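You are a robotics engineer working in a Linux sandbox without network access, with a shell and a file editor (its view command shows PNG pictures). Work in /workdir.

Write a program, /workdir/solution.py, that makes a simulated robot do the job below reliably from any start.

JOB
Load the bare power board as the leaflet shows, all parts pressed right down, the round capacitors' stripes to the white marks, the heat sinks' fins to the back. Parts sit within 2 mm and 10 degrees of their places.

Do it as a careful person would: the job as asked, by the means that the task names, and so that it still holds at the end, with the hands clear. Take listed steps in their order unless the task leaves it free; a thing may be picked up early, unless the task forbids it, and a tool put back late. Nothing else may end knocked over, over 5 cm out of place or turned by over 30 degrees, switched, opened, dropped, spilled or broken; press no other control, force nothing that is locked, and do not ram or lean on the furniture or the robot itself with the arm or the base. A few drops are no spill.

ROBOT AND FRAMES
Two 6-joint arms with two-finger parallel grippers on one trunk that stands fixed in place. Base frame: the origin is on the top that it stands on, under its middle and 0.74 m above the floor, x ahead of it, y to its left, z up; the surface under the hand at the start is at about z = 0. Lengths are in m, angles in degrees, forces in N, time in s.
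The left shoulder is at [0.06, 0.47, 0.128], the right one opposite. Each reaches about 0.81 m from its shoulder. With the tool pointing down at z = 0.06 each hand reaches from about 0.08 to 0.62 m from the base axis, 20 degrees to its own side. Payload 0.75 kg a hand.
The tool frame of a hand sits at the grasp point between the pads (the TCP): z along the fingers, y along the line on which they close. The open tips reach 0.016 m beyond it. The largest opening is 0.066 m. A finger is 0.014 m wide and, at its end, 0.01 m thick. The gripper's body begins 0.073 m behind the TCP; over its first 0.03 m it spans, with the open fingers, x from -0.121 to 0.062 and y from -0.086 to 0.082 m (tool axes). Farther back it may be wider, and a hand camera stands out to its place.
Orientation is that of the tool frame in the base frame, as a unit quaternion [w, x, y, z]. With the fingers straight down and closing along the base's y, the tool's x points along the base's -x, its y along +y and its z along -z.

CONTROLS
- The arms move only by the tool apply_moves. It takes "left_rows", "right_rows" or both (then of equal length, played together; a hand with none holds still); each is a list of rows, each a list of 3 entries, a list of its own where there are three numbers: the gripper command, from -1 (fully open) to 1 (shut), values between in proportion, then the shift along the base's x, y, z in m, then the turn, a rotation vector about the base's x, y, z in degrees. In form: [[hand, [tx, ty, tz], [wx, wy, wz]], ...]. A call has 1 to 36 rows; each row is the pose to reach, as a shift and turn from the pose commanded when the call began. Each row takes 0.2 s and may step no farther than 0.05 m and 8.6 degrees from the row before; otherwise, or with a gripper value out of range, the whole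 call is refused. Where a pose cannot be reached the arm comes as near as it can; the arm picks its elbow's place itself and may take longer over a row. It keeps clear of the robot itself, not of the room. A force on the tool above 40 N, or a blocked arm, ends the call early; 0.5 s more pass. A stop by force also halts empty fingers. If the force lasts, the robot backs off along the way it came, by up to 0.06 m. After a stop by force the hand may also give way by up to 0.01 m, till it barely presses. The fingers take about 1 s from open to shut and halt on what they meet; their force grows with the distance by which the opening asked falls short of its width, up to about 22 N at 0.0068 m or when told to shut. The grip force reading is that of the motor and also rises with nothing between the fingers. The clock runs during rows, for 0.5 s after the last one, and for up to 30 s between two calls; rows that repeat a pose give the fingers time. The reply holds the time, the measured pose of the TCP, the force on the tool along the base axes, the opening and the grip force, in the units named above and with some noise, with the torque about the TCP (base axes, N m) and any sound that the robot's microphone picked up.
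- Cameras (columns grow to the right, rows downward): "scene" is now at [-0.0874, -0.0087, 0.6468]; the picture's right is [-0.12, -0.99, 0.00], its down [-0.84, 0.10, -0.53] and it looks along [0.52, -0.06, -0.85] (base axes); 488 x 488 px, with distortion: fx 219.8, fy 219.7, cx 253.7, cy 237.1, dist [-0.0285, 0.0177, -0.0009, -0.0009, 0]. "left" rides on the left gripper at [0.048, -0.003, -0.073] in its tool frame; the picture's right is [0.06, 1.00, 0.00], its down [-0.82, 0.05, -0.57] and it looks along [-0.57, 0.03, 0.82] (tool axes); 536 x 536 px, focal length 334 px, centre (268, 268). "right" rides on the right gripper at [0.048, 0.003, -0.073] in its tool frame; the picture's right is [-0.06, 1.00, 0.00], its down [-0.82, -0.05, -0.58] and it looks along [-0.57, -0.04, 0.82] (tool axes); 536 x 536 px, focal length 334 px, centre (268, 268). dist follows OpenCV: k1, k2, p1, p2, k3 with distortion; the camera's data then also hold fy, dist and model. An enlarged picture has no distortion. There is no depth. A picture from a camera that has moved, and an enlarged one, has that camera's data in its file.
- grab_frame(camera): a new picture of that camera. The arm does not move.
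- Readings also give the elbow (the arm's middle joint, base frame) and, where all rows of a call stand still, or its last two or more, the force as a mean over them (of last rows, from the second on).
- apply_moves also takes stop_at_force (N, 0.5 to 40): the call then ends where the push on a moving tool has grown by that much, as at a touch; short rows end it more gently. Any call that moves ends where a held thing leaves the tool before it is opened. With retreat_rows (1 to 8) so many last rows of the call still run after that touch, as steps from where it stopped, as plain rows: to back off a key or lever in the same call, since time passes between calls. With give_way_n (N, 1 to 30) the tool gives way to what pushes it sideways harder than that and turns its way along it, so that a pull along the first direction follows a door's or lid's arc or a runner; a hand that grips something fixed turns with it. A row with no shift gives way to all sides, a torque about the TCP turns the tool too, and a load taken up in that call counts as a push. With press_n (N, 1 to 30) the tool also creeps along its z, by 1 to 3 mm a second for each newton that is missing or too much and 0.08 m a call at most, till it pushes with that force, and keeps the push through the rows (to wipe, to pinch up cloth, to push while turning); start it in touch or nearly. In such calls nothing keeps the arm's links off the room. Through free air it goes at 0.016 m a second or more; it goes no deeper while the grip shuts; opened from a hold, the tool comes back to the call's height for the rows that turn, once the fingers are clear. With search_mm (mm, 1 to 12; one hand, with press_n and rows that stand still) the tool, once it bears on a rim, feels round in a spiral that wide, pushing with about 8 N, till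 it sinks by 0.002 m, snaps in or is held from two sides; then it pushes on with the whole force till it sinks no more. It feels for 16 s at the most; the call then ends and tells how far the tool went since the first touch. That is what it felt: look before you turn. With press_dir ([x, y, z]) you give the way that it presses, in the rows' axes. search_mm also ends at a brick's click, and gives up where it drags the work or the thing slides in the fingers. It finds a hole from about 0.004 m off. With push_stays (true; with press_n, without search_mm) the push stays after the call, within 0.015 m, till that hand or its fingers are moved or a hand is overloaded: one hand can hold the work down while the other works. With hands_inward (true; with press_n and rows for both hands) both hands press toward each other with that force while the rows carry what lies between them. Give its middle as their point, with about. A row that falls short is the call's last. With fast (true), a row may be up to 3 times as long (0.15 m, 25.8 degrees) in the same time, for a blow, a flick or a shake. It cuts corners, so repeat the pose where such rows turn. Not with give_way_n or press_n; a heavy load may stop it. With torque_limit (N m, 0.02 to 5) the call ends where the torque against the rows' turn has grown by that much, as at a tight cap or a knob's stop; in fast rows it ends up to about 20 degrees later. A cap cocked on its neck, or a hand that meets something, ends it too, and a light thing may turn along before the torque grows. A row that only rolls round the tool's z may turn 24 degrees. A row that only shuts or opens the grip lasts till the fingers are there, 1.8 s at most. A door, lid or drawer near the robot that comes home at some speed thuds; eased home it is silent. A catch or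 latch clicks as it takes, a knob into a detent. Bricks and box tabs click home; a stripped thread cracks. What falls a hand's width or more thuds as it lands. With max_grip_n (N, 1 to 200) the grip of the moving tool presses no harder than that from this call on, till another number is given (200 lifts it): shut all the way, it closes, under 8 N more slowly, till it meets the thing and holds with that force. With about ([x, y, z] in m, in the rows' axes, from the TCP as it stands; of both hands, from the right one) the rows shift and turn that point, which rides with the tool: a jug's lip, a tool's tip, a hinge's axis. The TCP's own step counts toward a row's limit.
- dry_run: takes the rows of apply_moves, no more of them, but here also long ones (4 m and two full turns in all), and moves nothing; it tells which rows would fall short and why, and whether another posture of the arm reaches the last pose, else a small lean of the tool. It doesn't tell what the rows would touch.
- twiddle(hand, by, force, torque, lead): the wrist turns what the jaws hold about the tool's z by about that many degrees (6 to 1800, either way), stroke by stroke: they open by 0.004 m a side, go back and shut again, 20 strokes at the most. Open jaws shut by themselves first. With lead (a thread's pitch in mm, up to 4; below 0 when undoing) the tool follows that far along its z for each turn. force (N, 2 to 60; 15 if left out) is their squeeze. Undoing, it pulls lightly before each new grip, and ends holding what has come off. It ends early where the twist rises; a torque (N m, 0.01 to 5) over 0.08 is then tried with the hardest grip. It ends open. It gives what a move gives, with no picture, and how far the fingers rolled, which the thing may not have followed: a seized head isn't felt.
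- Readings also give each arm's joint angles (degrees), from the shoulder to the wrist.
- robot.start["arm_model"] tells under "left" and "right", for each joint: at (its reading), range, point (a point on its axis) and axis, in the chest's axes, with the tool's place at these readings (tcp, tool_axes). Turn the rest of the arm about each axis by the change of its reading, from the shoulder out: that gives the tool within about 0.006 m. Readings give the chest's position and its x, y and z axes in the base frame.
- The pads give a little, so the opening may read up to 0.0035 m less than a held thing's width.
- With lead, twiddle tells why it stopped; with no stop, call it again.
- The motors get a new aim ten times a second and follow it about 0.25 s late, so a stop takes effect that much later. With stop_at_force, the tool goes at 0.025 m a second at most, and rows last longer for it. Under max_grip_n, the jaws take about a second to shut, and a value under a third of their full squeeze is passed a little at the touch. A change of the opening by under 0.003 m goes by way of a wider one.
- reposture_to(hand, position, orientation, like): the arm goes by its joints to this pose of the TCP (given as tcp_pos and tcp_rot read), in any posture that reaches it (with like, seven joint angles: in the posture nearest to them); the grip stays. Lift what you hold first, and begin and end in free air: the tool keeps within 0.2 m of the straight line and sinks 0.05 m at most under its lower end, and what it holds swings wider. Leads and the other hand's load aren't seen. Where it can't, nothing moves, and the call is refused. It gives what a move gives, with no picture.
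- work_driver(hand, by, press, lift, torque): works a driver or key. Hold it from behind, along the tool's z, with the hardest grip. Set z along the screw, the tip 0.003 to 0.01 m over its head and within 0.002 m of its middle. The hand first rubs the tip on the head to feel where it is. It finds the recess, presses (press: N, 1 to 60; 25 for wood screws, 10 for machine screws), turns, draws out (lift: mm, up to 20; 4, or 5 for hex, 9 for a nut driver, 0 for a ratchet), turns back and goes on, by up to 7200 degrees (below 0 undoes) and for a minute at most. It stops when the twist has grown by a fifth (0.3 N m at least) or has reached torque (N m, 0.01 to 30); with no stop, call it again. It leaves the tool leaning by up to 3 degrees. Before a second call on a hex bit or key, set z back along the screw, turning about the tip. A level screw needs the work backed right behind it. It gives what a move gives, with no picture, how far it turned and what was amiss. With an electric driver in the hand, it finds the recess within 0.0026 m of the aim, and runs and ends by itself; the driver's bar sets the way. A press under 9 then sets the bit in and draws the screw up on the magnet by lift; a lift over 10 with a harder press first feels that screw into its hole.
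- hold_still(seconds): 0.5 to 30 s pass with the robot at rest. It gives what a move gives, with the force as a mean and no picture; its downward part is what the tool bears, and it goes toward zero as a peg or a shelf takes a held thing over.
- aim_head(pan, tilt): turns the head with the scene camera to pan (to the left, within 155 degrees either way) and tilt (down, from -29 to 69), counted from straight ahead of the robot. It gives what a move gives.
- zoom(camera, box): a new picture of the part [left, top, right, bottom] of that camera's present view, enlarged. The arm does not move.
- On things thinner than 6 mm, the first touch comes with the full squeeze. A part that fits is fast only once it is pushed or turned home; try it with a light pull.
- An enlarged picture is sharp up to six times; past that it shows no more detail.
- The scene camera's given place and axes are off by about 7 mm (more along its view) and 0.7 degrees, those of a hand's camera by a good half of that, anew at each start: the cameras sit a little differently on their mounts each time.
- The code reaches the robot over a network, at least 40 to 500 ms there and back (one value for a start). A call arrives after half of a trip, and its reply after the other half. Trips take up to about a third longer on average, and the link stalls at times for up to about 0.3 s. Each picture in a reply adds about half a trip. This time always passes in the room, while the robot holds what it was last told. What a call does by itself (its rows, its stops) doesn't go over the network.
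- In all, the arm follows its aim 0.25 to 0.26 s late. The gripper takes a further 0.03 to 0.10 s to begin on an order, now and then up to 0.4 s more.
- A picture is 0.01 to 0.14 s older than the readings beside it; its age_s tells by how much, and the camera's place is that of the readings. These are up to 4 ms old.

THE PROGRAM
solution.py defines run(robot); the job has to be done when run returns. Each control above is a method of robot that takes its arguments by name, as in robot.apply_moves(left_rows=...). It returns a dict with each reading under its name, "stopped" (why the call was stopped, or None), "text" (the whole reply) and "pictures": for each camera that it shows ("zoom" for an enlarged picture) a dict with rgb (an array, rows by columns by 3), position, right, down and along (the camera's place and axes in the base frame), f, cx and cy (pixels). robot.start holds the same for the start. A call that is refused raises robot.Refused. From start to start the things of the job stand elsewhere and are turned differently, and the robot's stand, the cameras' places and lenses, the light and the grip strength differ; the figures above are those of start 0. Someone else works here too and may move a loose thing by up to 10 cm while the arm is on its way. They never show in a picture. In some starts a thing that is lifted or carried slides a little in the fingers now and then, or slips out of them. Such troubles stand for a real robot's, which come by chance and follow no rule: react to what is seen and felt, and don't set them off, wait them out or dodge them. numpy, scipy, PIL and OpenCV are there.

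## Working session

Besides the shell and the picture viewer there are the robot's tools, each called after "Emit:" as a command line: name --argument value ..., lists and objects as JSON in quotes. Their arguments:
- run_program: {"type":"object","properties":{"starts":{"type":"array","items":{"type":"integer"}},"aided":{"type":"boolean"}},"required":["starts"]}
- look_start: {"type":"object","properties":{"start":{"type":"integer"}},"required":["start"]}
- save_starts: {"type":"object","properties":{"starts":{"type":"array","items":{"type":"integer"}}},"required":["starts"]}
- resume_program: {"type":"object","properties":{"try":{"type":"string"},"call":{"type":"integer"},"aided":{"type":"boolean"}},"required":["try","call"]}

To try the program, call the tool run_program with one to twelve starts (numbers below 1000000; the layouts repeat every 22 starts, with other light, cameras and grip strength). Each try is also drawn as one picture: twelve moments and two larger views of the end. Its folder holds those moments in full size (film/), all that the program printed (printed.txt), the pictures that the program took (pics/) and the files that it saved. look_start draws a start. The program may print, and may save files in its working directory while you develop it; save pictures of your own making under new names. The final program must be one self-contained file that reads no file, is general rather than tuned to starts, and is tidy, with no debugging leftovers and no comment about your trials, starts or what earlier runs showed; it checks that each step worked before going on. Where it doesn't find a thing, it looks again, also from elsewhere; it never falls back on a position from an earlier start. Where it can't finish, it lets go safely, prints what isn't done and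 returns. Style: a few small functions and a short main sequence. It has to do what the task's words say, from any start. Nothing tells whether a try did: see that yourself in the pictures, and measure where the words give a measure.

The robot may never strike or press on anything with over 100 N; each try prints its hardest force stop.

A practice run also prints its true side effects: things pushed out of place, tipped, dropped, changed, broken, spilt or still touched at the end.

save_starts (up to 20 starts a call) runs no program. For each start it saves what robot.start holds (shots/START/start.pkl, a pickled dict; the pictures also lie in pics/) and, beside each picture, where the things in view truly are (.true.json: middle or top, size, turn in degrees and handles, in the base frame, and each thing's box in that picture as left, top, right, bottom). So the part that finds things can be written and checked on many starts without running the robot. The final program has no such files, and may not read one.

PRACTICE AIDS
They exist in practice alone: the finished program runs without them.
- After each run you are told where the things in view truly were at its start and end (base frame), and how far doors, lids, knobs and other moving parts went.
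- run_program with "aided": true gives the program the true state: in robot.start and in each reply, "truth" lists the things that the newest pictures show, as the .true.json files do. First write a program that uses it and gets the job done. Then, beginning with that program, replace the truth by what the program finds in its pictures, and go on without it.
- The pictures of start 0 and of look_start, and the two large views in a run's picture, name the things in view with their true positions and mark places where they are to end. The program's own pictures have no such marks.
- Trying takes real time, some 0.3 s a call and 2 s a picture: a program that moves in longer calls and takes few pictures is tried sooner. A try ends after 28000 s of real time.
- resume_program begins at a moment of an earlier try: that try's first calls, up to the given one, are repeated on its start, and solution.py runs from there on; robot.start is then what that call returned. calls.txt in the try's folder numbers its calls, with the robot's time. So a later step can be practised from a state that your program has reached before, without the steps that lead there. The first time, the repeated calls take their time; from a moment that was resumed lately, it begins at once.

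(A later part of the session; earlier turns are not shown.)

```bash
cd /workdir; grep -n '^96[5-9]\|^97[0-9]\|^98[0-9]' runs/033_start176/log.txt | cut -c1-200; sed -n '965,990p' runs/033_start176/calls.txt | cut -c1-260; ls runs/033_start176/dbg | awk -F'[_.]' '$1>=960 && $1<=990' | head -40; cat src/60_skills.py
```

```text
449:965 1817 first bridge rectifier 36 0.71 at (319.3 347.9 8.0) moved (-0.2 -0.8 -4.0) (155.0 6.6 -45.9)
450:967 1823 examine bridge rectifier 61 0.68 at (320.3 347.8 7.8) moved (1.1 -0.0 -0.3) (-156.5 -6.0 37.7)
451:967 1823 room bridge rectifier (310.8 347.6 7.5)(71.1 66.9 74.6) [396, 320]
452:969 1828 again bridge rectifier 35 0.69 at (320.1 347.7 7.8) moved (-0.2 -0.1 0.0) (-0.1 0.0 -0.1)
453:973 1834 reached (-0.5 0.2 -1.3) (0.4 -0.2 14.2)
454:974 1836 pinch bridge rectifier 18.20 6.00 (0.7 0.1 1.5)(0.0 -0.0 -0.1)
455:976 1838 inspect bridge rectifier 15 0.73 at (0.2 1.4 13.6) moved (-0.6 -1.1 -1.3) (-0.1 -2.0 0.7)
456:982 1851 first bridge rectifier -3 0.35 at (198.9 1.4 10.2) moved (-14.3 -16.6 -1.2) (89.7 73.9 126.0)
457:984 1856 first bridge rectifier 14 0.56 at (413.6 -536.5 7.2) moved (-6.9 -1.6 -2.4) (5.1 117.5 -70.5)
458:986 1861 examine bridge rectifier -8 0.43 at (408.3 -537.2 2.5) moved (-5.3 -0.6 -4.8) (0.2 74.0 -8.1)
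459:988 1866 overview (203.4 26.8 18.0) 627
460:989 1866 spot bridge rectifier -0 0.54 at (356.5 -71.6 42.3) moved (0.0 0.0 0.0) (0.0 0.0 0.0)
965 1817.4 s zoom
966 1822.6 s apply_moves
967 1823.0 s zoom
968 1828.3 s apply_moves
969 1828.7 s zoom
970 1831.0 s apply_moves
971 1832.0 s apply_moves
972 1833.2 s apply_moves
973 1834.3 s apply_moves
974 1835.9 s apply_moves
975 1837.8 s apply_moves
976 1838.2 s zoom
977 1843.4 s apply_moves
978 1845.3 s apply_moves
979 1846.9 s apply_moves
980 1848.9 s apply_moves
981 1851.2 s apply_moves
982 1851.5 s zoom
983 1855.9 s apply_moves
984 1856.3 s zoom
985 1861.1 s apply_moves
986 1861.5 s zoom
987 1866.3 s apply_moves
988 1866.8 s grab_frame
989 1867.5 s zoom
990 1869.3 s zoom
# ---------------------------------------------------------------- handling a part

def close_view(rig, bench, arm, part, unlike=None):
    """An enlarged picture of a part from a free line of sight, well apart from another one if given."""
    solids = bench.solids(part)
    corners = apply(part.pose, part.shape.hull.corners)
    corners = corners[corners[:, 2] > part.middle[2]]
    sights = [s for s in downward_sights(48) if unlike is None or s @ unlike < np.cos(38 * DEG)]
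    hidden = np.array([blocked(corners, part.middle - 150 * s, solids, 2).mean() for s in sights])
    clear = np.array(sights)[hidden <= min(np.median(hidden), hidden.min() + 0.3)]
    try:
        visit(rig, arm, part.middle, (130, 175), clear, bench.no_go)
    except DeadEnd:
        visit(rig, arm, part.middle, (150, 200, 260), sights, bench.no_go)
    view = rig.look(arm, part.middle, 2 * part.shape.radius + 36)
    view.screens += bench.screens(part)
    return view


def examine(rig, bench, part):
    """Measures a loose part's pose from two sides; if it is not there, it is struck from the record."""
    arm, shape = nearest_arm(rig, part.middle), part.shape
    views = [close_view(rig, bench, arm, part)]
    fit = locate(shape, views, part.middle, 14, [part.pose])
    note("first", part, fit, views)
    if convincing(fit):
        part.pose = fit.pose
        line = unit(part.middle - views[0].eye)
        views.append(close_view(rig, bench, arm, part, line))
        starts = [shift(along * line) @ part.pose for along in (-6, -3, 0, 3, 6)]
        fit = locate(shape, views, part.middle, 8, starts + [let_down(part, views[0].eye, bench.furniture).pose])
        note("examine", part, fit, views)
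    found = Part(part.name, fit.pose)
    if not convincing(fit) or hovering(found, bench.holder) < -6 or bench.taken(found.middle) and part.name != "fuse cover":
        bench.forget(part)
        return False
    part.pose, part.score = fit.pose, fit.score
    if part.name == "fuse":
        part.pose = part.pose @ levelling(part)
    bench.loose = [other for other in bench.loose if clearance(other.middle, [part.solid]) > 1] + [part]
    return True


def seen_again(rig, arm, part, depth_error=1.5, screens=()):
    """The fit of a part that is already known well, as this arm's camera sees it now."""
    view = rig.look(arm, part.middle, 2 * part.shape.radius + 20)
    view.screens += screens
    turns, axes = [turn(angle * DEG * Z, part.middle) for angle in (0, -6, 6)], facing(unit(part.middle - view.eye))
    fit = follow_up(part.shape, part.pose, view, turns, axes.T[:2], trust(1.5, (1.5, 1.5, depth_error), axes))
    note("again", part, fit, [view])
    return fit


def inspect(rig, arm, all_ways=False):
    """Measures how the load lies between the fingers; with all_ways, also which way round it is."""
    load, shape = arm.load, arm.load.shape
    view = rig.look(arm, arm.carried.middle, 2 * shape.radius + 18).moved(inv(arm.tool()))
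    turns = [turn(angle * DEG * Y, PAD) for angle in (0, -7, 7, -14, 14, -22, 22, -32, 32)]
    fit = follow_up(shape, load.pose, view, turns, np.array([X, Z]), trust((4, 10, 4), (3, 0.7, 3)))
    note("inspect", load, fit, [view])
    if all_ways or not convincing(fit):
        fit = unless_beaten(fit, best_fit(shape, [fit.pose @ turn(np.pi * Z, shape.middle)], [view]))
        fit = unless_beaten(fit, best_way_round(shape, fit, [view]) if convincing(fit)
                            else locate(shape, [view], load.middle, 10))
        note("other way", load, fit, [view])
    if fit.share < 0.6 and not convincing(fit):
        raise DeadEnd(f"the {load.name} is not seen between the fingers")
    load.pose = by_stripe(shape, fit, [view]).pose


def reach(rig, arm, part, hold, slack):
    """Slides the fingers round a part, which part() gives as it lies just then."""
    def goal():
        return part().pose @ hold.poses[0]

    depth = TIP[2] - apply(inv(hold.poses[0]), part().shape.corners)[:, 2].min()
    arm.opening = min(hold.spans[0] + 2 * slack, WIDEST)
    rig.settle(arm, goal() @ shift(-(depth + 4) * Z), 1.5, 3)
    rig.settle(arm, goal(), 1.2, 3)
    note("reached", arm.miss(goal()) @ goal()[:3, :3], arm.force)
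    if norm(arm.miss(goal())) > 3:
        raise Trouble(f"the fingers did not get round the {part().name}")


def pinch(rig, arm, part, hold):
    """Shuts the fingers on a part and takes it as the load, squared up between them."""
    rig.grip(arm, 0)
    slip = inv(arm.tool()) @ part.pose @ hold.poses[0]
    note("pinch", part.name, arm.width, hold.widths[0], slip)
    if not max(hold.widths[0] - 5, 1.2) < arm.width < hold.spans[0] + 2:
        raise Trouble(f"the fingers missed the {part.name}")
    slip = shift((apply(slip, PAD) - PAD) * (1, 0, 1)) @ turn(rotvec(slip) * Y, PAD)
    arm.load = Part(part.name, slip @ inv(hold.poses[0]))


def let_go(rig, arm, slack, push=np.zeros(3)):
    opening = present_hold(arm).spans[0] + 2 * slack
    arm.load = None
    rig.grip(arm, opening, push)
    rig.step(arm, arm.tool() @ shift(-STANDOFF * Z))


def ease_out(rig, arm):
    """Tries lifting an upright load; if its pins stick in the foam, rocks it free on the edges of its base."""
    start, foot, weight = arm.tool(), arm.carried.pose[:3, 3], arm.force[2]
    rig.step(arm, shift(8 * Z) @ start)
    note("pulled", arm.miss(shift(8 * Z) @ start), arm.force[2] - weight)
    if arm.miss(shift(8 * Z) @ start)[2] < -1.8 or arm.force[2] < weight - 9:
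        side = unit(start[:3, 1] * (1, 1, 0))
        for angle in np.array([10, -10, 20, -20, 28, -28, 0]) * DEG:
            edge = foot + np.sign(angle) * arm.load.shape.half[:2].min() * side
            with suppress(DeadEnd):
                rig.step(arm, shift(6 * Z) @ turn(cross(Z, side) * angle, edge) @ start)


def touch_down(rig, arm):
    """Lowers the open fingers until they are felt to stand on the ground."""
    for limit in (12, 7, 7):
        if arm.force[2] < limit:
            rig.step(arm, shift(-2.5 * Z) @ arm.tool())
            note("touched", arm.tool()[:3, 3], arm.force)


def pick(rig, bench, part, arm, hold):
    slack = picking_costs(bench, arm, hold, part)[1][0]
    arm.opening = WIDEST
    bring(rig, arm, arm.solve(part.pose @ hold.poses[0] @ shift(-STANDOFF * Z)), bench.no_go)
    bench.approaches.append(apply(arm.tool(), arm.mount[:3, 3]))
    fit = seen_again(rig, arm, part, 0.12, bench.screens(part))
    if not convincing(fit):
        raise Trouble(f"the {part.name} has moved or is hidden")
    part.pose = fit.pose
    try:
        reach(rig, arm, lambda: Part(part.name, shift(-0.8 * (part.name == "fuse") * Z) @ part.pose), hold, slack)
    except Trouble:
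        bench.snags += [solid.at(arm.tool()) for solid in fingers(arm.gap, BEYOND_FINGER)]
        raise
    if part.name == "fuse" and hovering(part, bench.furniture) < 4:
        touch_down(rig, arm)
    pinch(rig, arm, part, hold)
    bench.loose.remove(part)
    bench.snags, bench.approaches = [], []
    if "pin" in part.shape.colours and part.pose[2, 2] > 0.9 and hovering(part, bench.foams) < 8:
        ease_out(rig, arm)
    rig.step(arm, shift(STANDOFF * Z) @ arm.tool())
    inspect(rig, arm, all_ways=True)


def hand_over(rig, bench, giver, hold, meeting):
    taker, planned = rig.other(giver), giver.load.pose
    taker.opening = min(hold.spans[0] + 24, WIDEST)
    travel(rig, dict(zip((giver, taker), meeting)), bench.no_go)
    rig.grip(giver, 0)
    inspect(rig, giver)
    slid = apply(giver.load.pose, giver.load.shape.corners) - apply(planned, giver.load.shape.corners)
    if norm(slid, axis=1).max() > 3 and not len(passable(hold, present_hold(giver), 1)):
        raise Trouble(f"the {giver.load.name} has slid in the fingers")
    fit = seen_again(rig, taker, giver.carried)
    if not convincing(fit):
        raise Trouble(f"the {giver.load.name} is not seen from the other hand")
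    offered = Part(giver.load.name, inv(giver.tool()) @ fit.pose)
    reach(rig, taker, lambda: Part(offered.name, giver.tool() @ offered.pose), hold, HANDOVER_SLACK)
    pinch(rig, taker, Part(offered.name, giver.tool() @ offered.pose), hold)
    let_go(rig, giver, 3)
    inspect(rig, taker, all_ways=True)


def free_spots(bench, radius):
    """Level places on the foams and on the mat before the board, each with the room round it."""
    strip = apply(bench.mat, [(-133, y, MAT_TOP) for y in range(-140, 141, 20)])
    spots = np.concatenate([grid(foam.corners.mean(0), 30, 3, FOAM_TOP).reshape(-1, 3) for foam in bench.foams]
                           + [strip] * int(radius < 22))
    room = clearance(spots + 5 * Z, [part.solid for part in bench.loose] + bench.holder + bench.rests + KEEP_OUT, 70)
    return [(spot, free) for spot, free in zip(spots, room) if free > min(radius + 10, room.max() - 1)]


def set_down(rig, bench, arm, for_both=False):
    """Lays the load on a free spot in the hand's handiest attitude, if asked where both hands reach it."""
    load, options = arm.load, []
    for (spot, free), heading in product(free_spots(bench, load.shape.radius), np.arange(8) * np.pi / 4):
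        T = pose(spin(2, heading) @ DOWNWARD) @ load.pose
        T = shift(spot - apply(T, load.shape.middle)) @ laid_flat(load.shape, T)
        lowest = np.r_[apply(T, load.shape.corners), apply(T @ inv(load.pose), hand_points(arm.gap))][:, 2].min()
        T = shift((spot[2] + 1 - lowest) * Z) @ T @ inv(load.pose)
        own, others = (strain(a.solve(np.array([T, shift(STANDOFF * Z) @ T]))).max() for a in (arm, rig.other(arm)))
        options.append((own + for_both * min(others, 20) + effort(arm, arm.solve(T)) / 5 - free / 10 - spot[2] / 4, T))
    T = min(options, key=lambda option: option[0])[1]
    bring(rig, arm, arm.solve(shift(STANDOFF * Z) @ T), bench.no_go)
    rig.step(arm, T)
    bench.loose.append(arm.carried)
    let_go(rig, arm, 5)
```

```bash
cd /workdir; cat src/90_main.py src/45_survey.py src/42_bench.py
```

```text
# ---------------------------------------------------------------- the job

TRIES, PATIENCE = 14, 1500.0


def candidates(rig, bench, name):
    """The known parts of a name, the plainest first; then, or if one has gone astray, what a search turns up."""
    def known():
        return sorted((part for part in bench.loose if part.name == name), key=score_of, reverse=True)

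    if name not in bench.astray:
        yield from known()
    near = bench.astray.pop(name, bench.board[:3, 3])
    for hues in [hues_of(name), set()] if hues_of(name) else [set()]:
        yield from Search(rig, bench, [name], True, hues).parts(near)
    yield from known()
    bench.doubt_all()


def make_room(rig, bench, part):
    """Lays a part that cannot be used as it lies where both hands reach it, or else moves one of its neighbours."""
    for other in sorted(bench.loose, key=lambda other: norm(other.middle - part.middle)):
        if other is part or norm(other.middle - part.middle) < 70 and examine(rig, bench, other):
            arm, hold = plan_pick(rig, bench, other)
            if arm:
                pick(rig, bench, other, arm, hold)
                return set_down(rig, bench, arm, for_both=other is part)
    bench.snags = []
    raise Trouble(f"there is no room to grasp the {part.name}")


def fetch(rig, bench, ways):
    """Finds a part for the slot and picks it up; gives the arm that holds it, or None if room had to be made."""
    name = ways.slot.name
    part = next((part for part in candidates(rig, bench, name) if examine(rig, bench, part)), None)
    if part is None:
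        raise Trouble(f"no {name} was found")
    arm, hold = plan_pick(rig, bench, part, ways)
    if arm:
        note("pick", name, hold.costs[0], arm.name, part.pose[2, :3], hold.poses[0][:3, 1], hold.poses[0][:3, 2], apply(hold.poses[0], PAD))
        pick(rig, bench, part, arm, hold)
    else:
        note("room", name, part.pose, [len(h) for h in ways.seating.values()])
        make_room(rig, bench, part)
    return arm


def pass_on(rig, bench, arm, ways):
    """Passes a load between the hands until one can seat it; gives that arm."""
    for _ in range(3):
        plan = plan_handover(rig, bench, arm, ways)
        if plan is None:
            break
        note("pass", plan[0].costs[0], plan[0].poses[0][:3, 1], plan[0].poses[0][:3, 2], apply(plan[0].poses[0], PAD))
        hand_over(rig, bench, arm, *plan)
        arm = rig.other(arm)
    return arm


def fill(rig, bench, slot, failures):
    """Gets a part into a slot."""
    for _ in range(3):
        ways = Ways(rig, bench, slot, failures)
        arm = next((arm for arm in rig.arms if arm.load), None) or fetch(rig, bench, ways)
        if arm:
            return insert(rig, bench, pass_on(rig, bench, arm, ways), slot)
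    raise Trouble(f"no way was found to use the {slot.name}")


def free_hands(rig, bench, keep=None):
    """Gets the hands clear of things; unless a part of the given name is to be kept, they are emptied and parked."""
    for arm in sorted(rig.arms, key=lambda arm: arm.load is not None):
        if not arm.load and arm.opening == 0:
            rig.grip(arm, arm.width + 8)
        if arm.room(arm.q, bench.no_go + rig.other(arm).solids(), 11) < 10:
            with suppress(DeadEnd):
                rig.step(arm, shift(STANDOFF * Z) @ arm.tool() if arm.load else arm.tool() @ shift(-STANDOFF * Z))
    for arm in rig.arms:
        if arm.load and arm.load.name != keep:
            set_down(rig, bench, arm)
    if keep is None:
        with suppress(DeadEnd):
            travel(rig, {arm: resting(arm) for arm in rig.arms}, bench.no_go)


def load_slot(rig, bench, slot):
    """Tries until a part is seen to be seated in the slot; tells whether it is."""
    keep, deadline = slot.name, rig.time + PATIENCE
    for failures in takewhile(lambda _: rig.time < deadline, range(TRIES)):
        note("checkpoint", rig, bench)
        try:
            if failures:
                free_hands(rig, bench, keep)
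            if slot not in bench.filled:
                fill(rig, bench, slot, failures)
            confirm(rig, bench, slot)
            return True
        except Trouble as trouble:
            print(f"{trouble}; trying again")
            keep = None if isinstance(trouble, DeadEnd) or failures % 3 == 2 else slot.name
            if isinstance(trouble, Lost):
                bench.astray[trouble.part.name] = trouble.part.middle
    return False


def latch_again(rig, bench):
    """Goes over the latching parts again if one has been heard to come loose; tells whether all are seated."""
    for slot in [slot for slot in bench.filled[::-1] if slot.name in LATCHING and slot.name != "fuse"]:
        if unlatched(rig, bench) > 0 and not load_slot(rig, bench, slot):
            return False
    rig.latched += unlatched(rig, bench)
    return True


def prepare(rig):
    """Calibrates the arms and looks the bench over; gives what was learnt, or None."""
    for _ in range(3):
        try:
            bench = Bench(calibrate(rig))
            measure_furniture(rig, bench)
            list(Search(rig, bench, list(SHAPES), False).parts(bench.board[:3, 3]))
            return bench
        except Trouble as trouble:
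            print(f"{trouble}; trying again")
    return None


def withdraw(rig, bench):
    for _ in range(3):
        with suppress(Trouble):
            return free_hands(rig, bench)


def run(robot):
    rig = Rig(robot)
    bench = prepare(rig)
    if not bench:
        return print("nothing is loaded")
    to_do = list(SLOTS)
    while to_do and load_slot(rig, bench, to_do[0]) and latch_again(rig, bench):
        to_do.pop(0)
    withdraw(rig, bench)
    print("not done: " + ", ".join(slot.name for slot in to_do) if to_do else "all parts are seated")
# ---------------------------------------------------------------- finding the loose parts

GROUND = 12.0
MAP_STEP, MAP_HALF = 1.5, 180


def standing_out(flat):
    """How much each pixel differs from what runs on for longer than any part in some direction."""
    log = (np.log(cv2.medianBlur(flat, 3) + np.float32(25)) * 100 - 320).clip(0, 255).astype(np.uint8)
    opened, closed = np.zeros_like(log), np.full_like(log, 255)
    for angle in np.arange(16) * np.pi / 16:
        end = np.round(25 * spin(2, angle)[:2, 0]).astype(int)
        line = cv2.line(np.zeros((51, 51), np.uint8), tuple(25 - end), tuple(25 + end), 1)
        opened = np.maximum(opened, cv2.morphologyEx(log, cv2.MORPH_OPEN, line))
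        closed = np.minimum(closed, cv2.morphologyEx(log, cv2.MORPH_CLOSE, line))
    return np.maximum(log - opened.astype(np.float32), closed - log.astype(np.float32)).max(-1) / 100


def grid(centre, step, half, height):
    ticks = np.arange(-half, half + 1) * step
    return np.stack([*np.meshgrid(ticks + centre[0], ticks + centre[1]), np.full((len(ticks),) * 2, height)], -1)


def spots_in(view, centre, hues):
    """Places about a centre where something small stands out and has the given hues, the clearest first."""
    def flat(image):
        return view.flattened(image, shift((*centre[:2], GROUND)), MAP_STEP, MAP_HALF)

    marks = soft((standing_out(flat(view.rgb)) - 0.2) / 0.08)
    for hue in hues:
        marks *= 2.5 * flat(likeness(view.hsv, hue))
    marks = cv2.GaussianBlur(marks, (0, 0), 4)
    peaks = (marks == cv2.dilate(marks, np.ones((13, 13)))) & (marks > 0.2)
    return grid(centre, MAP_STEP, MAP_HALF, GROUND)[peaks][np.argsort(-marks[peaks])]


def nearest_arm(rig, point):
    return min(rig.arms, key=lambda arm: norm(point - arm.shoulder[:3, 3]))


def measure_furniture(rig, bench):
    """Balances the cameras' colours on the pink foams; finds the mat by these and the leaflet by its bottom row."""
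    centre, match = bench.board[:3, 3], 0
    for side in (-1, 1):
        target = centre + side * 300 * Y
        arm = nearest_arm(rig, target)
        visit(rig, arm, target, (330, 290), downward_sights(25), bench.no_go)
        view, points = rig.look(arm), grid(target, 1, 220, FOAM_TOP)
        pixels, shown = view.project(points), np.array([view.shows(row) for row in points])
        core = (slice(150, -150),) * 2
        colour = np.median(sample(view.rgb, pixels[core])[shown[core]], 0)
        gains = (FOAM_COLOUR * colour[1] / colour).clip(0.7, 1.4)
        arm.gains = arm.gains * gains
        note("gains", arm.name, 10 * gains)
        pink = likeness(sample(view.tinted(gains).hsv, pixels), "foam") - 0.4
        match = match + cv2.blur(pink * shown, (250, 240))[130:-130, 130:-130]
    middle = centre[:2] + cv2.minMaxLoc(match)[3] - 90
    arm = nearest_arm(rig, centre - 60 * Y)
    sights = [s for s in downward_sights(50) if s[0] > 0.4]
    visit(rig, arm, np.r_[middle + (190, -40), 40], (300, 260), sights, bench.no_go)
    view = rig.look(arm)
    points = np.array([(178 + 0.45 * up, y, 0.89 * up) for y in range(-240, 140) for up in range(25, 70, 5)]) + (*middle, 0)
    saturation = sample(view.hsv, view.project(points))[:, 1]
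    shown = view.shows(points)
    profile = ((saturation - saturation[shown].mean()) * shown).reshape(380, -1).sum(1)
    pictures = np.repeat((-1.5, 0, 1, 0, -1.5, 0, 1), (31, 7, 94, 7, 54, 9, 95))
    bench.furnish(middle, np.correlate(profile, pictures).argmax() - 35)
    note("furniture", middle, np.correlate(profile, pictures).argmax() - 35)


def hues_of(name):
    return set(SHAPES[name].colours) & set(HUES)


def identify(view, spot, names):
    """The likeliest of the named parts at a spot; the grey ones are tried if no coloured one is plain."""
    def fit_of(name):
        return spot_fit(SHAPES[name], [view], spot - sight * (np.median(SHAPES[name].half) - 6), 14, 8)

    sight = unit(spot - view.eye)
    hsv = view.flattened(view.hsv, pose(facing(sight), spot), 1, 22)
    fits = {name: fit_of(name) for name in names for hue in hues_of(name) if 15 < likeness(hsv, hue).sum() < 1300}
    if not any(fit.score > PLAIN and fit.share > 0.6 for fit in fits.values()):
        fits |= {name: fit_of(name) for name in names if not hues_of(name)}
    if not fits:
        return None
    name = max(fits, key=lambda name: fits[name].score)
    fit = best_way_round(SHAPES[name], fits[name], [view])
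    note("spot", Part(name, fit.pose), fit, [view])
    return Part(name, fit.pose, fit.score) if fit.score > 5 and fit.share > 0.42 else None


def in_full_view(bench, view, points, margin):
    """Whether a view shows the points with their surroundings, and from near enough."""
    around = [view.shows(points + margin * move) for move in (0 * Z, X, -X, Y, -Y)]
    hidden = blocked(points + 10 * Z, view.eye, [bench.leaflet, *FIXTURES[1:]])
    return np.all(around, 0) & ~hidden & (norm(points - view.eye, axis=1) < 430)


class Search:
    """A look over the bench for parts of some names: on and about the mat, or farther and on the board too."""

    def __init__(self, rig, bench, names, wide, hues=frozenset()):
        self.rig, self.bench, self.names, self.wide, self.hues = rig, bench, names, wide, hues
        self.tried = []

    def possible(self, points):
        """Whether parts could lie at these points."""
        bench, margin = self.bench, 190 if self.wide else 85
        free = clearance(points + 20 * Z, [*FIXTURES, bench.leaflet] + ([] if self.wide else bench.holder)) > 4
        return free & (abs(points - bench.mat[:3, 3])[:, :2] < MAT.corners.max(0)[:2] + margin).all(1)

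    def new_spots(self, view, centre):
        """Spots that have not been looked into and that nothing known accounts for."""
        bench = self.bench
        for spot in spots_in(view, centre, self.hues):
            raised = view.on_level(view.project(spot), BOARD_TOP + 7)
            on_board = (abs(apply(inv(bench.board), raised)[:2]) < (125, 90)).all()
            known = [s.at(bench.board) for s in CLIPS] if on_board else bench.holder
            known += [part.solid for part in bench.seated]
            known += [part.solid for part in bench.loose if part.score > PLAIN and (part.name in self.names or not self.hues)]
            spot = raised if on_board else spot
            if (self.wide or not on_board) and all(norm(spot - other) > 14 for other in self.tried) \
                    and self.possible(spot[None])[0] and in_full_view(bench, view, spot[None], 25)[0] \
                    and not blocked(spot[None] - 2 * Z, view.eye, known, -2.5)[0]:
                self.tried.append(spot)
                yield spot

    def look_into(self, arm, spot):
        """The part at a spot, if there is one; the first look over the bench also records it."""
        bench, view = self.bench, self.rig.look(arm, spot, 90)
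        part = identify(view, spot, self.names)
        if not part or bench.taken(part.middle) or bench.mistaken(part):
            return None
        part = let_down(part, view.eye, bench.furniture)
        if not self.wide:
            same = [other for other in bench.loose if other.name == part.name and norm(part.middle - other.middle) < 14]
            bench.loose = [other for other in bench.loose if other not in same] + [max([part, *same], key=score_of)]
        return part

    def parts(self, near):
        """Parts, sought outward from a place: a plain one at once, doubtful ones when their view is done."""
        rig, bench = self.rig, self.bench
        unseen = grid(bench.mat[:2, 3], 35, 19, GROUND).reshape(-1, 3)
        unseen = unseen[self.possible(unseen) & (unseen[:, 0] > 20)]
        unseen[clearance(unseen, bench.holder) < 3, 2] = BOARD_TOP + 12
        while len(unseen):
            unseen = unseen[np.argsort(norm(unseen - near, axis=1))]
            centre = unseen[norm(unseen - unseen[0], axis=1) < 130].mean(0)
            arm, found = nearest_arm(rig, centre), []
            try:
                visit(rig, arm, centre, (310, 250), downward_sights(35), bench.no_go)
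            except DeadEnd:
                unseen = unseen[norm(unseen - unseen[0], axis=1) > 60]
                continue
            view = rig.look(arm)
            note("overview", centre, len(unseen))
            for spot in self.new_spots(view, centre):
                found += filter(None, [self.look_into(arm, spot)])
                if len(self.names) == 1 and found and found[-1].score > PLAIN:
                    break
            else:
                unseen = unseen[~in_full_view(bench, view, unseen, 38) & (norm(unseen - unseen[0], axis=1) > 40)]
            yield from sorted(found, key=score_of, reverse=True)
# ---------------------------------------------------------------- where everything is

PLAIN = 30.0
MAT_TOP, FOAM_TOP = 7.0, 15.0
MAT = box((-160, 160), (-450, 450), (-9, MAT_TOP))
FOAMS = [box((-125, 125), (y - 120, y + 120), (0, FOAM_TOP)) for y in (-300, 300)]
FOAM_COLOUR = np.array([1.34, 1, 1.02])
FUSE_RESTS = [box((-140, -126), (y - 3, y + 3), (0, 14)) for y in (27.5, 50.5)]
LEAFLET = Solid(np.array([(x, y, z) for y in (-212, 212) for x, z in ((176, 0), (312, 268), (330, 0))], float))
LOW_THINGS = box((60, 900), (-900, 900), (0, 50))


class Part:
    """A part with its pose (in the room, or in the tool's frame while it is held) and the evidence for it."""

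    def __init__(self, name, T, score=99.0):
        self.name, self.shape, self.pose, self.score = name, SHAPES[name], T, score

    @property
    def middle(self):
        return apply(self.pose, self.shape.middle)

    @property
    def solid(self):
        return self.shape.hull.at(self.pose)


def hovering(part, solids):
    """How far a part seems to float over the solids; pins that stick in the foam do not count."""
    gaps = clearance(apply(part.pose, part.shape.corners), solids)
    stuck = part.pose[2, 2] > 0.99 and gaps.min() < -2.5
    return gaps[part.shape.corners[:, 2] >= (0 if stuck else -PIN)].min()


def let_down(part, eye, solids):
    """A part slid along the line of sight until it rests on something."""
    for _ in range(3):
        gap = np.clip(hovering(part, solids), -6, 6)
        part = Part(part.name, shift(unit(part.middle - eye) * gap) @ part.pose, part.score)
    return part


class Bench:
    """The board, the furniture round it, the loose parts that are known and the slots that are filled."""

    def __init__(self, board):
        self.board, self.loose, self.filled = board, [], []
        self.mistakes, self.astray, self.snags, self.approaches = [], {}, [], []
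        self.furnish(board[:2, 3], 16)

    def furnish(self, middle, leaflet_shift):
        self.mat = shift((*middle, 0))
        self.foams = [foam.at(self.mat) for foam in FOAMS]
        self.rests = [rest.at(self.mat) for rest in FUSE_RESTS]
        self.leaflet = LEAFLET.at(self.mat @ shift(leaflet_shift * Y))

    def forget(self, part):
        """Strikes a part from the record; one that had been seen plainly is to be sought near there."""
        self.loose = [other for other in self.loose if other is not part]
        self.mistakes.append(part)
        if part.score > PLAIN:
            self.astray[part.name] = part.middle

    def doubt_all(self):
        """Lets the next search look again into every place, whatever was made out there before."""
        self.mistakes = []
        for part in self.loose:
            part.score = min(part.score, PLAIN)

    def mistaken(self, part):
        """Whether such a part has been wrongly made out at this place more than once."""
        return sum(other.name == part.name and norm(other.middle - part.middle) < 15 for other in self.mistakes) > 1

    def seat(self, slot):
        return self.board @ shift(slot[1:])

    @property
    def holder(self):
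        return [s.at(self.board) for s in HOLDER]

    @property
    def furniture(self):
        return FIXTURES + self.foams + [MAT.at(self.mat), self.leaflet] + self.holder

    @property
    def seated(self):
        return [Part(slot.name, self.seat(slot)) for slot in self.filled]

    def taken(self, point):
        """Whether a point lies inside a seated part."""
        return clearance(point, [part.solid for part in self.seated]) < 0

    def solids(self, *without):
        parts = [part for part in self.loose if part not in without] + self.seated
        return self.furniture + [s.at(self.board) for s in CLIPS] + [part.solid for part in parts]

    def screens(self, part):
        """What may hide some of a loose part."""
        holder = RAILS if part.middle[2] > BOARD_TOP - 6 else HOLDER
        return [other.solid for other in self.seated] + [s.at(self.board) for s in holder]

    @property
    def no_go(self):
        """What the arms keep clear of on their ways, unknown low things included."""
        return self.solids() + KEEP_OUT + [LOW_THINGS]
```

```bash
cd /workdir; ls runs/033_start176/pics | sed -n '1,5p'; ls runs/033_start176/pics | wc -l; ls runs/033_start176/pics | grep -E '^0?9(6[5-9]|7[0-9]|8[0-9])' | head -40; cat dev/show.py; cd dev; python3 show.py 400 4 033s176:965-990
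```

```text
000_left.json
000_left.png
000_right.json
000_right.png
000_scene.json
1798
969_zoom.json
969_zoom.png
971_zoom.json
971_zoom.png
975_zoom.json
975_zoom.png
983_zoom.json
983_zoom.png
987_zoom.json
987_zoom.png
988_zoom.json
988_zoom.png
"""show.py out size cols run:call[:kind] ... : the fit pictures logged at these calls"""
from lib import *
import re
def index(run):
    out=[]; k=0
    fs=sorted(glob.glob(f'/workdir/runs/{run}/dbg/*.jpg')); it=iter(fs)
    for l in open(f'/workdir/runs/{run}/log.txt'):
        m=re.match(r'(\d+) \d+ (spot|first|examine|again|inspect|other way|seated) [a-z ]+ -?\d+ [\d.]+ at',l)
        if m:
            for _ in range(2 if m[2]=='examine' else 1):
                f=next(it,None)
                while f and not f.endswith(m[2]+'.jpg'): f=next(it,None)
                if f: out.append((int(m[1]),m[2],f))
    return out
def files(specs):
    fs=[]
    for s in specs:
        run,call,*kind=s.split(':'); lo,_,hi=call.partition('-'); run=run.replace('s','_start')
        fs+=[f for c,k,f in index(run) if int(lo)<=c<=int(hi or lo) and (not kind or k.startswith(tuple(kind[0].split(','))))]
    return fs
if __name__=='__main__':
    size,cols=int(sys.argv[1]),int(sys.argv[2]); t=[]
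    for f in files(sys.argv[3:]):
        im=cv2.resize(cv2.imread(f),(size,size),interpolation=cv2.INTER_AREA); cv2.putText(im,f.split('/')[3].split('start')[1],(3,size-6),0,.6,(0,0,255),2); t.append(im)
    t+=[t[0]*0]*(-len(t)%cols); cv2.imwrite('/tmp/m.png',np.vstack([np.hstack(t[i:i+cols]) for i in range(0,len(t),cols)]))
```

View /tmp/m.png

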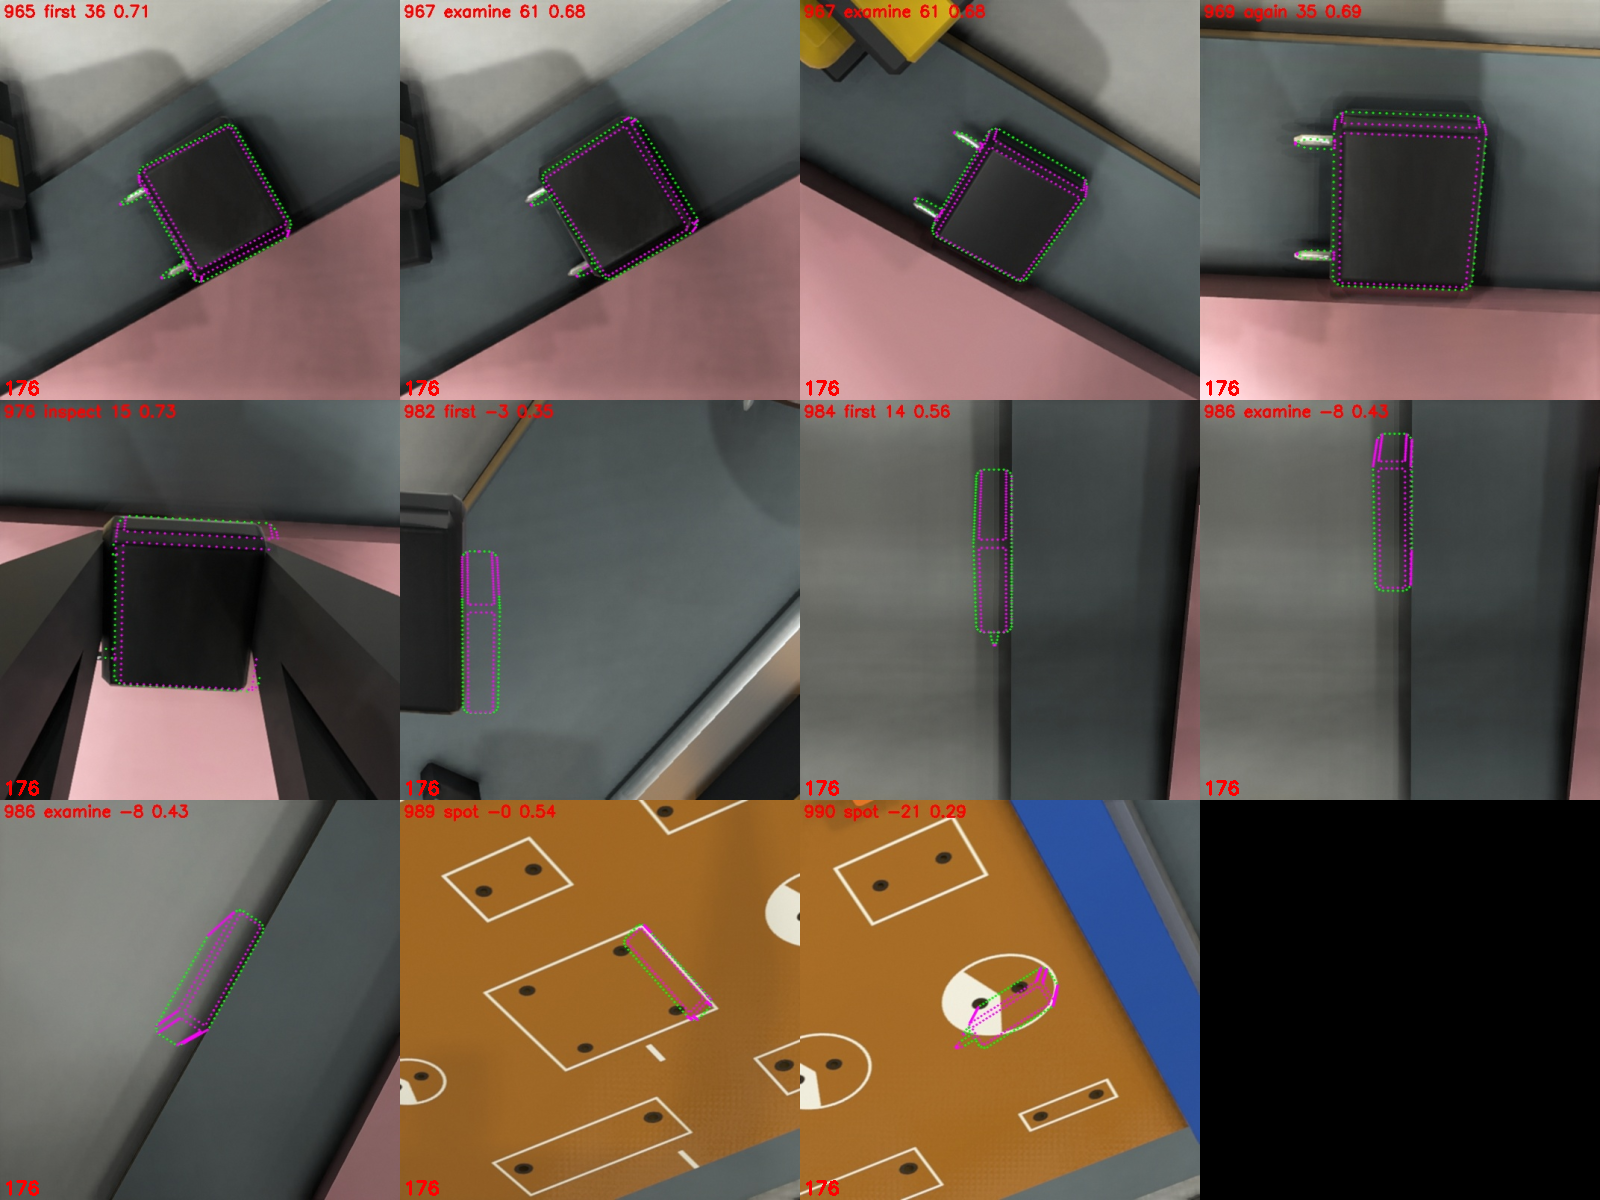

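```bash
cd /workdir; ls runs/033_start176/pics/*.png | sed 's/.*\///' | sort -n | awk -F_ '$1>=960 && $1<=1000' | tr '\n' ' '; python3 - <<'E'
import cv2,glob,numpy as np
fs=sorted(glob.glob('/workdir/runs/033_start176/pics/*_left.png'),key=lambda f:int(f.split('/')[-1].split('_')[0]))
print([f.split('/')[-1] for f in fs][-60:])
E
```

```text
963_zoom.png 969_zoom.png 971_zoom.png 975_zoom.png 983_zoom.png 987_zoom.png 988_zoom.png 996_zoom.png 998_left.png 999_zoom.png ['638_left.png', '640_left.png', '642_left.png', '646_left.png', '648_left.png', '650_left.png', '652_left.png', '655_left.png', '657_left.png', '661_left.png', '665_left.png', '671_left.png', '689_left.png', '695_left.png', '701_left.png', '703_left.png', '715_left.png', '723_left.png', '767_left.png', '779_left.png', '849_left.png', '878_left.png', '884_left.png', '926_left.png', '998_left.png', '1012_left.png', '1046_left.png', '1079_left.png', '1086_left.png', '1093_left.png', '1100_left.png', '1114_left.png', '1139_left.png', '1142_left.png', '1162_left.png', '1172_left.png', '1182_left.png', '1196_left.png', '1212_left.png', '1221_left.png', '1300_left.png', '1314_left.png', '1318_left.png', '1322_left.png', '1344_left.png', '1346_left.png', '1348_left.png', '1362_left.png', '1371_left.png', '1375_left.png', '1379_left.png', '1394_left.png', '1405_left.png', '1417_left.png', '1420_left.png', '1425_left.png', '1429_left.png', '1465_left.png', '1467_left.png', '1475_left.png']
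```

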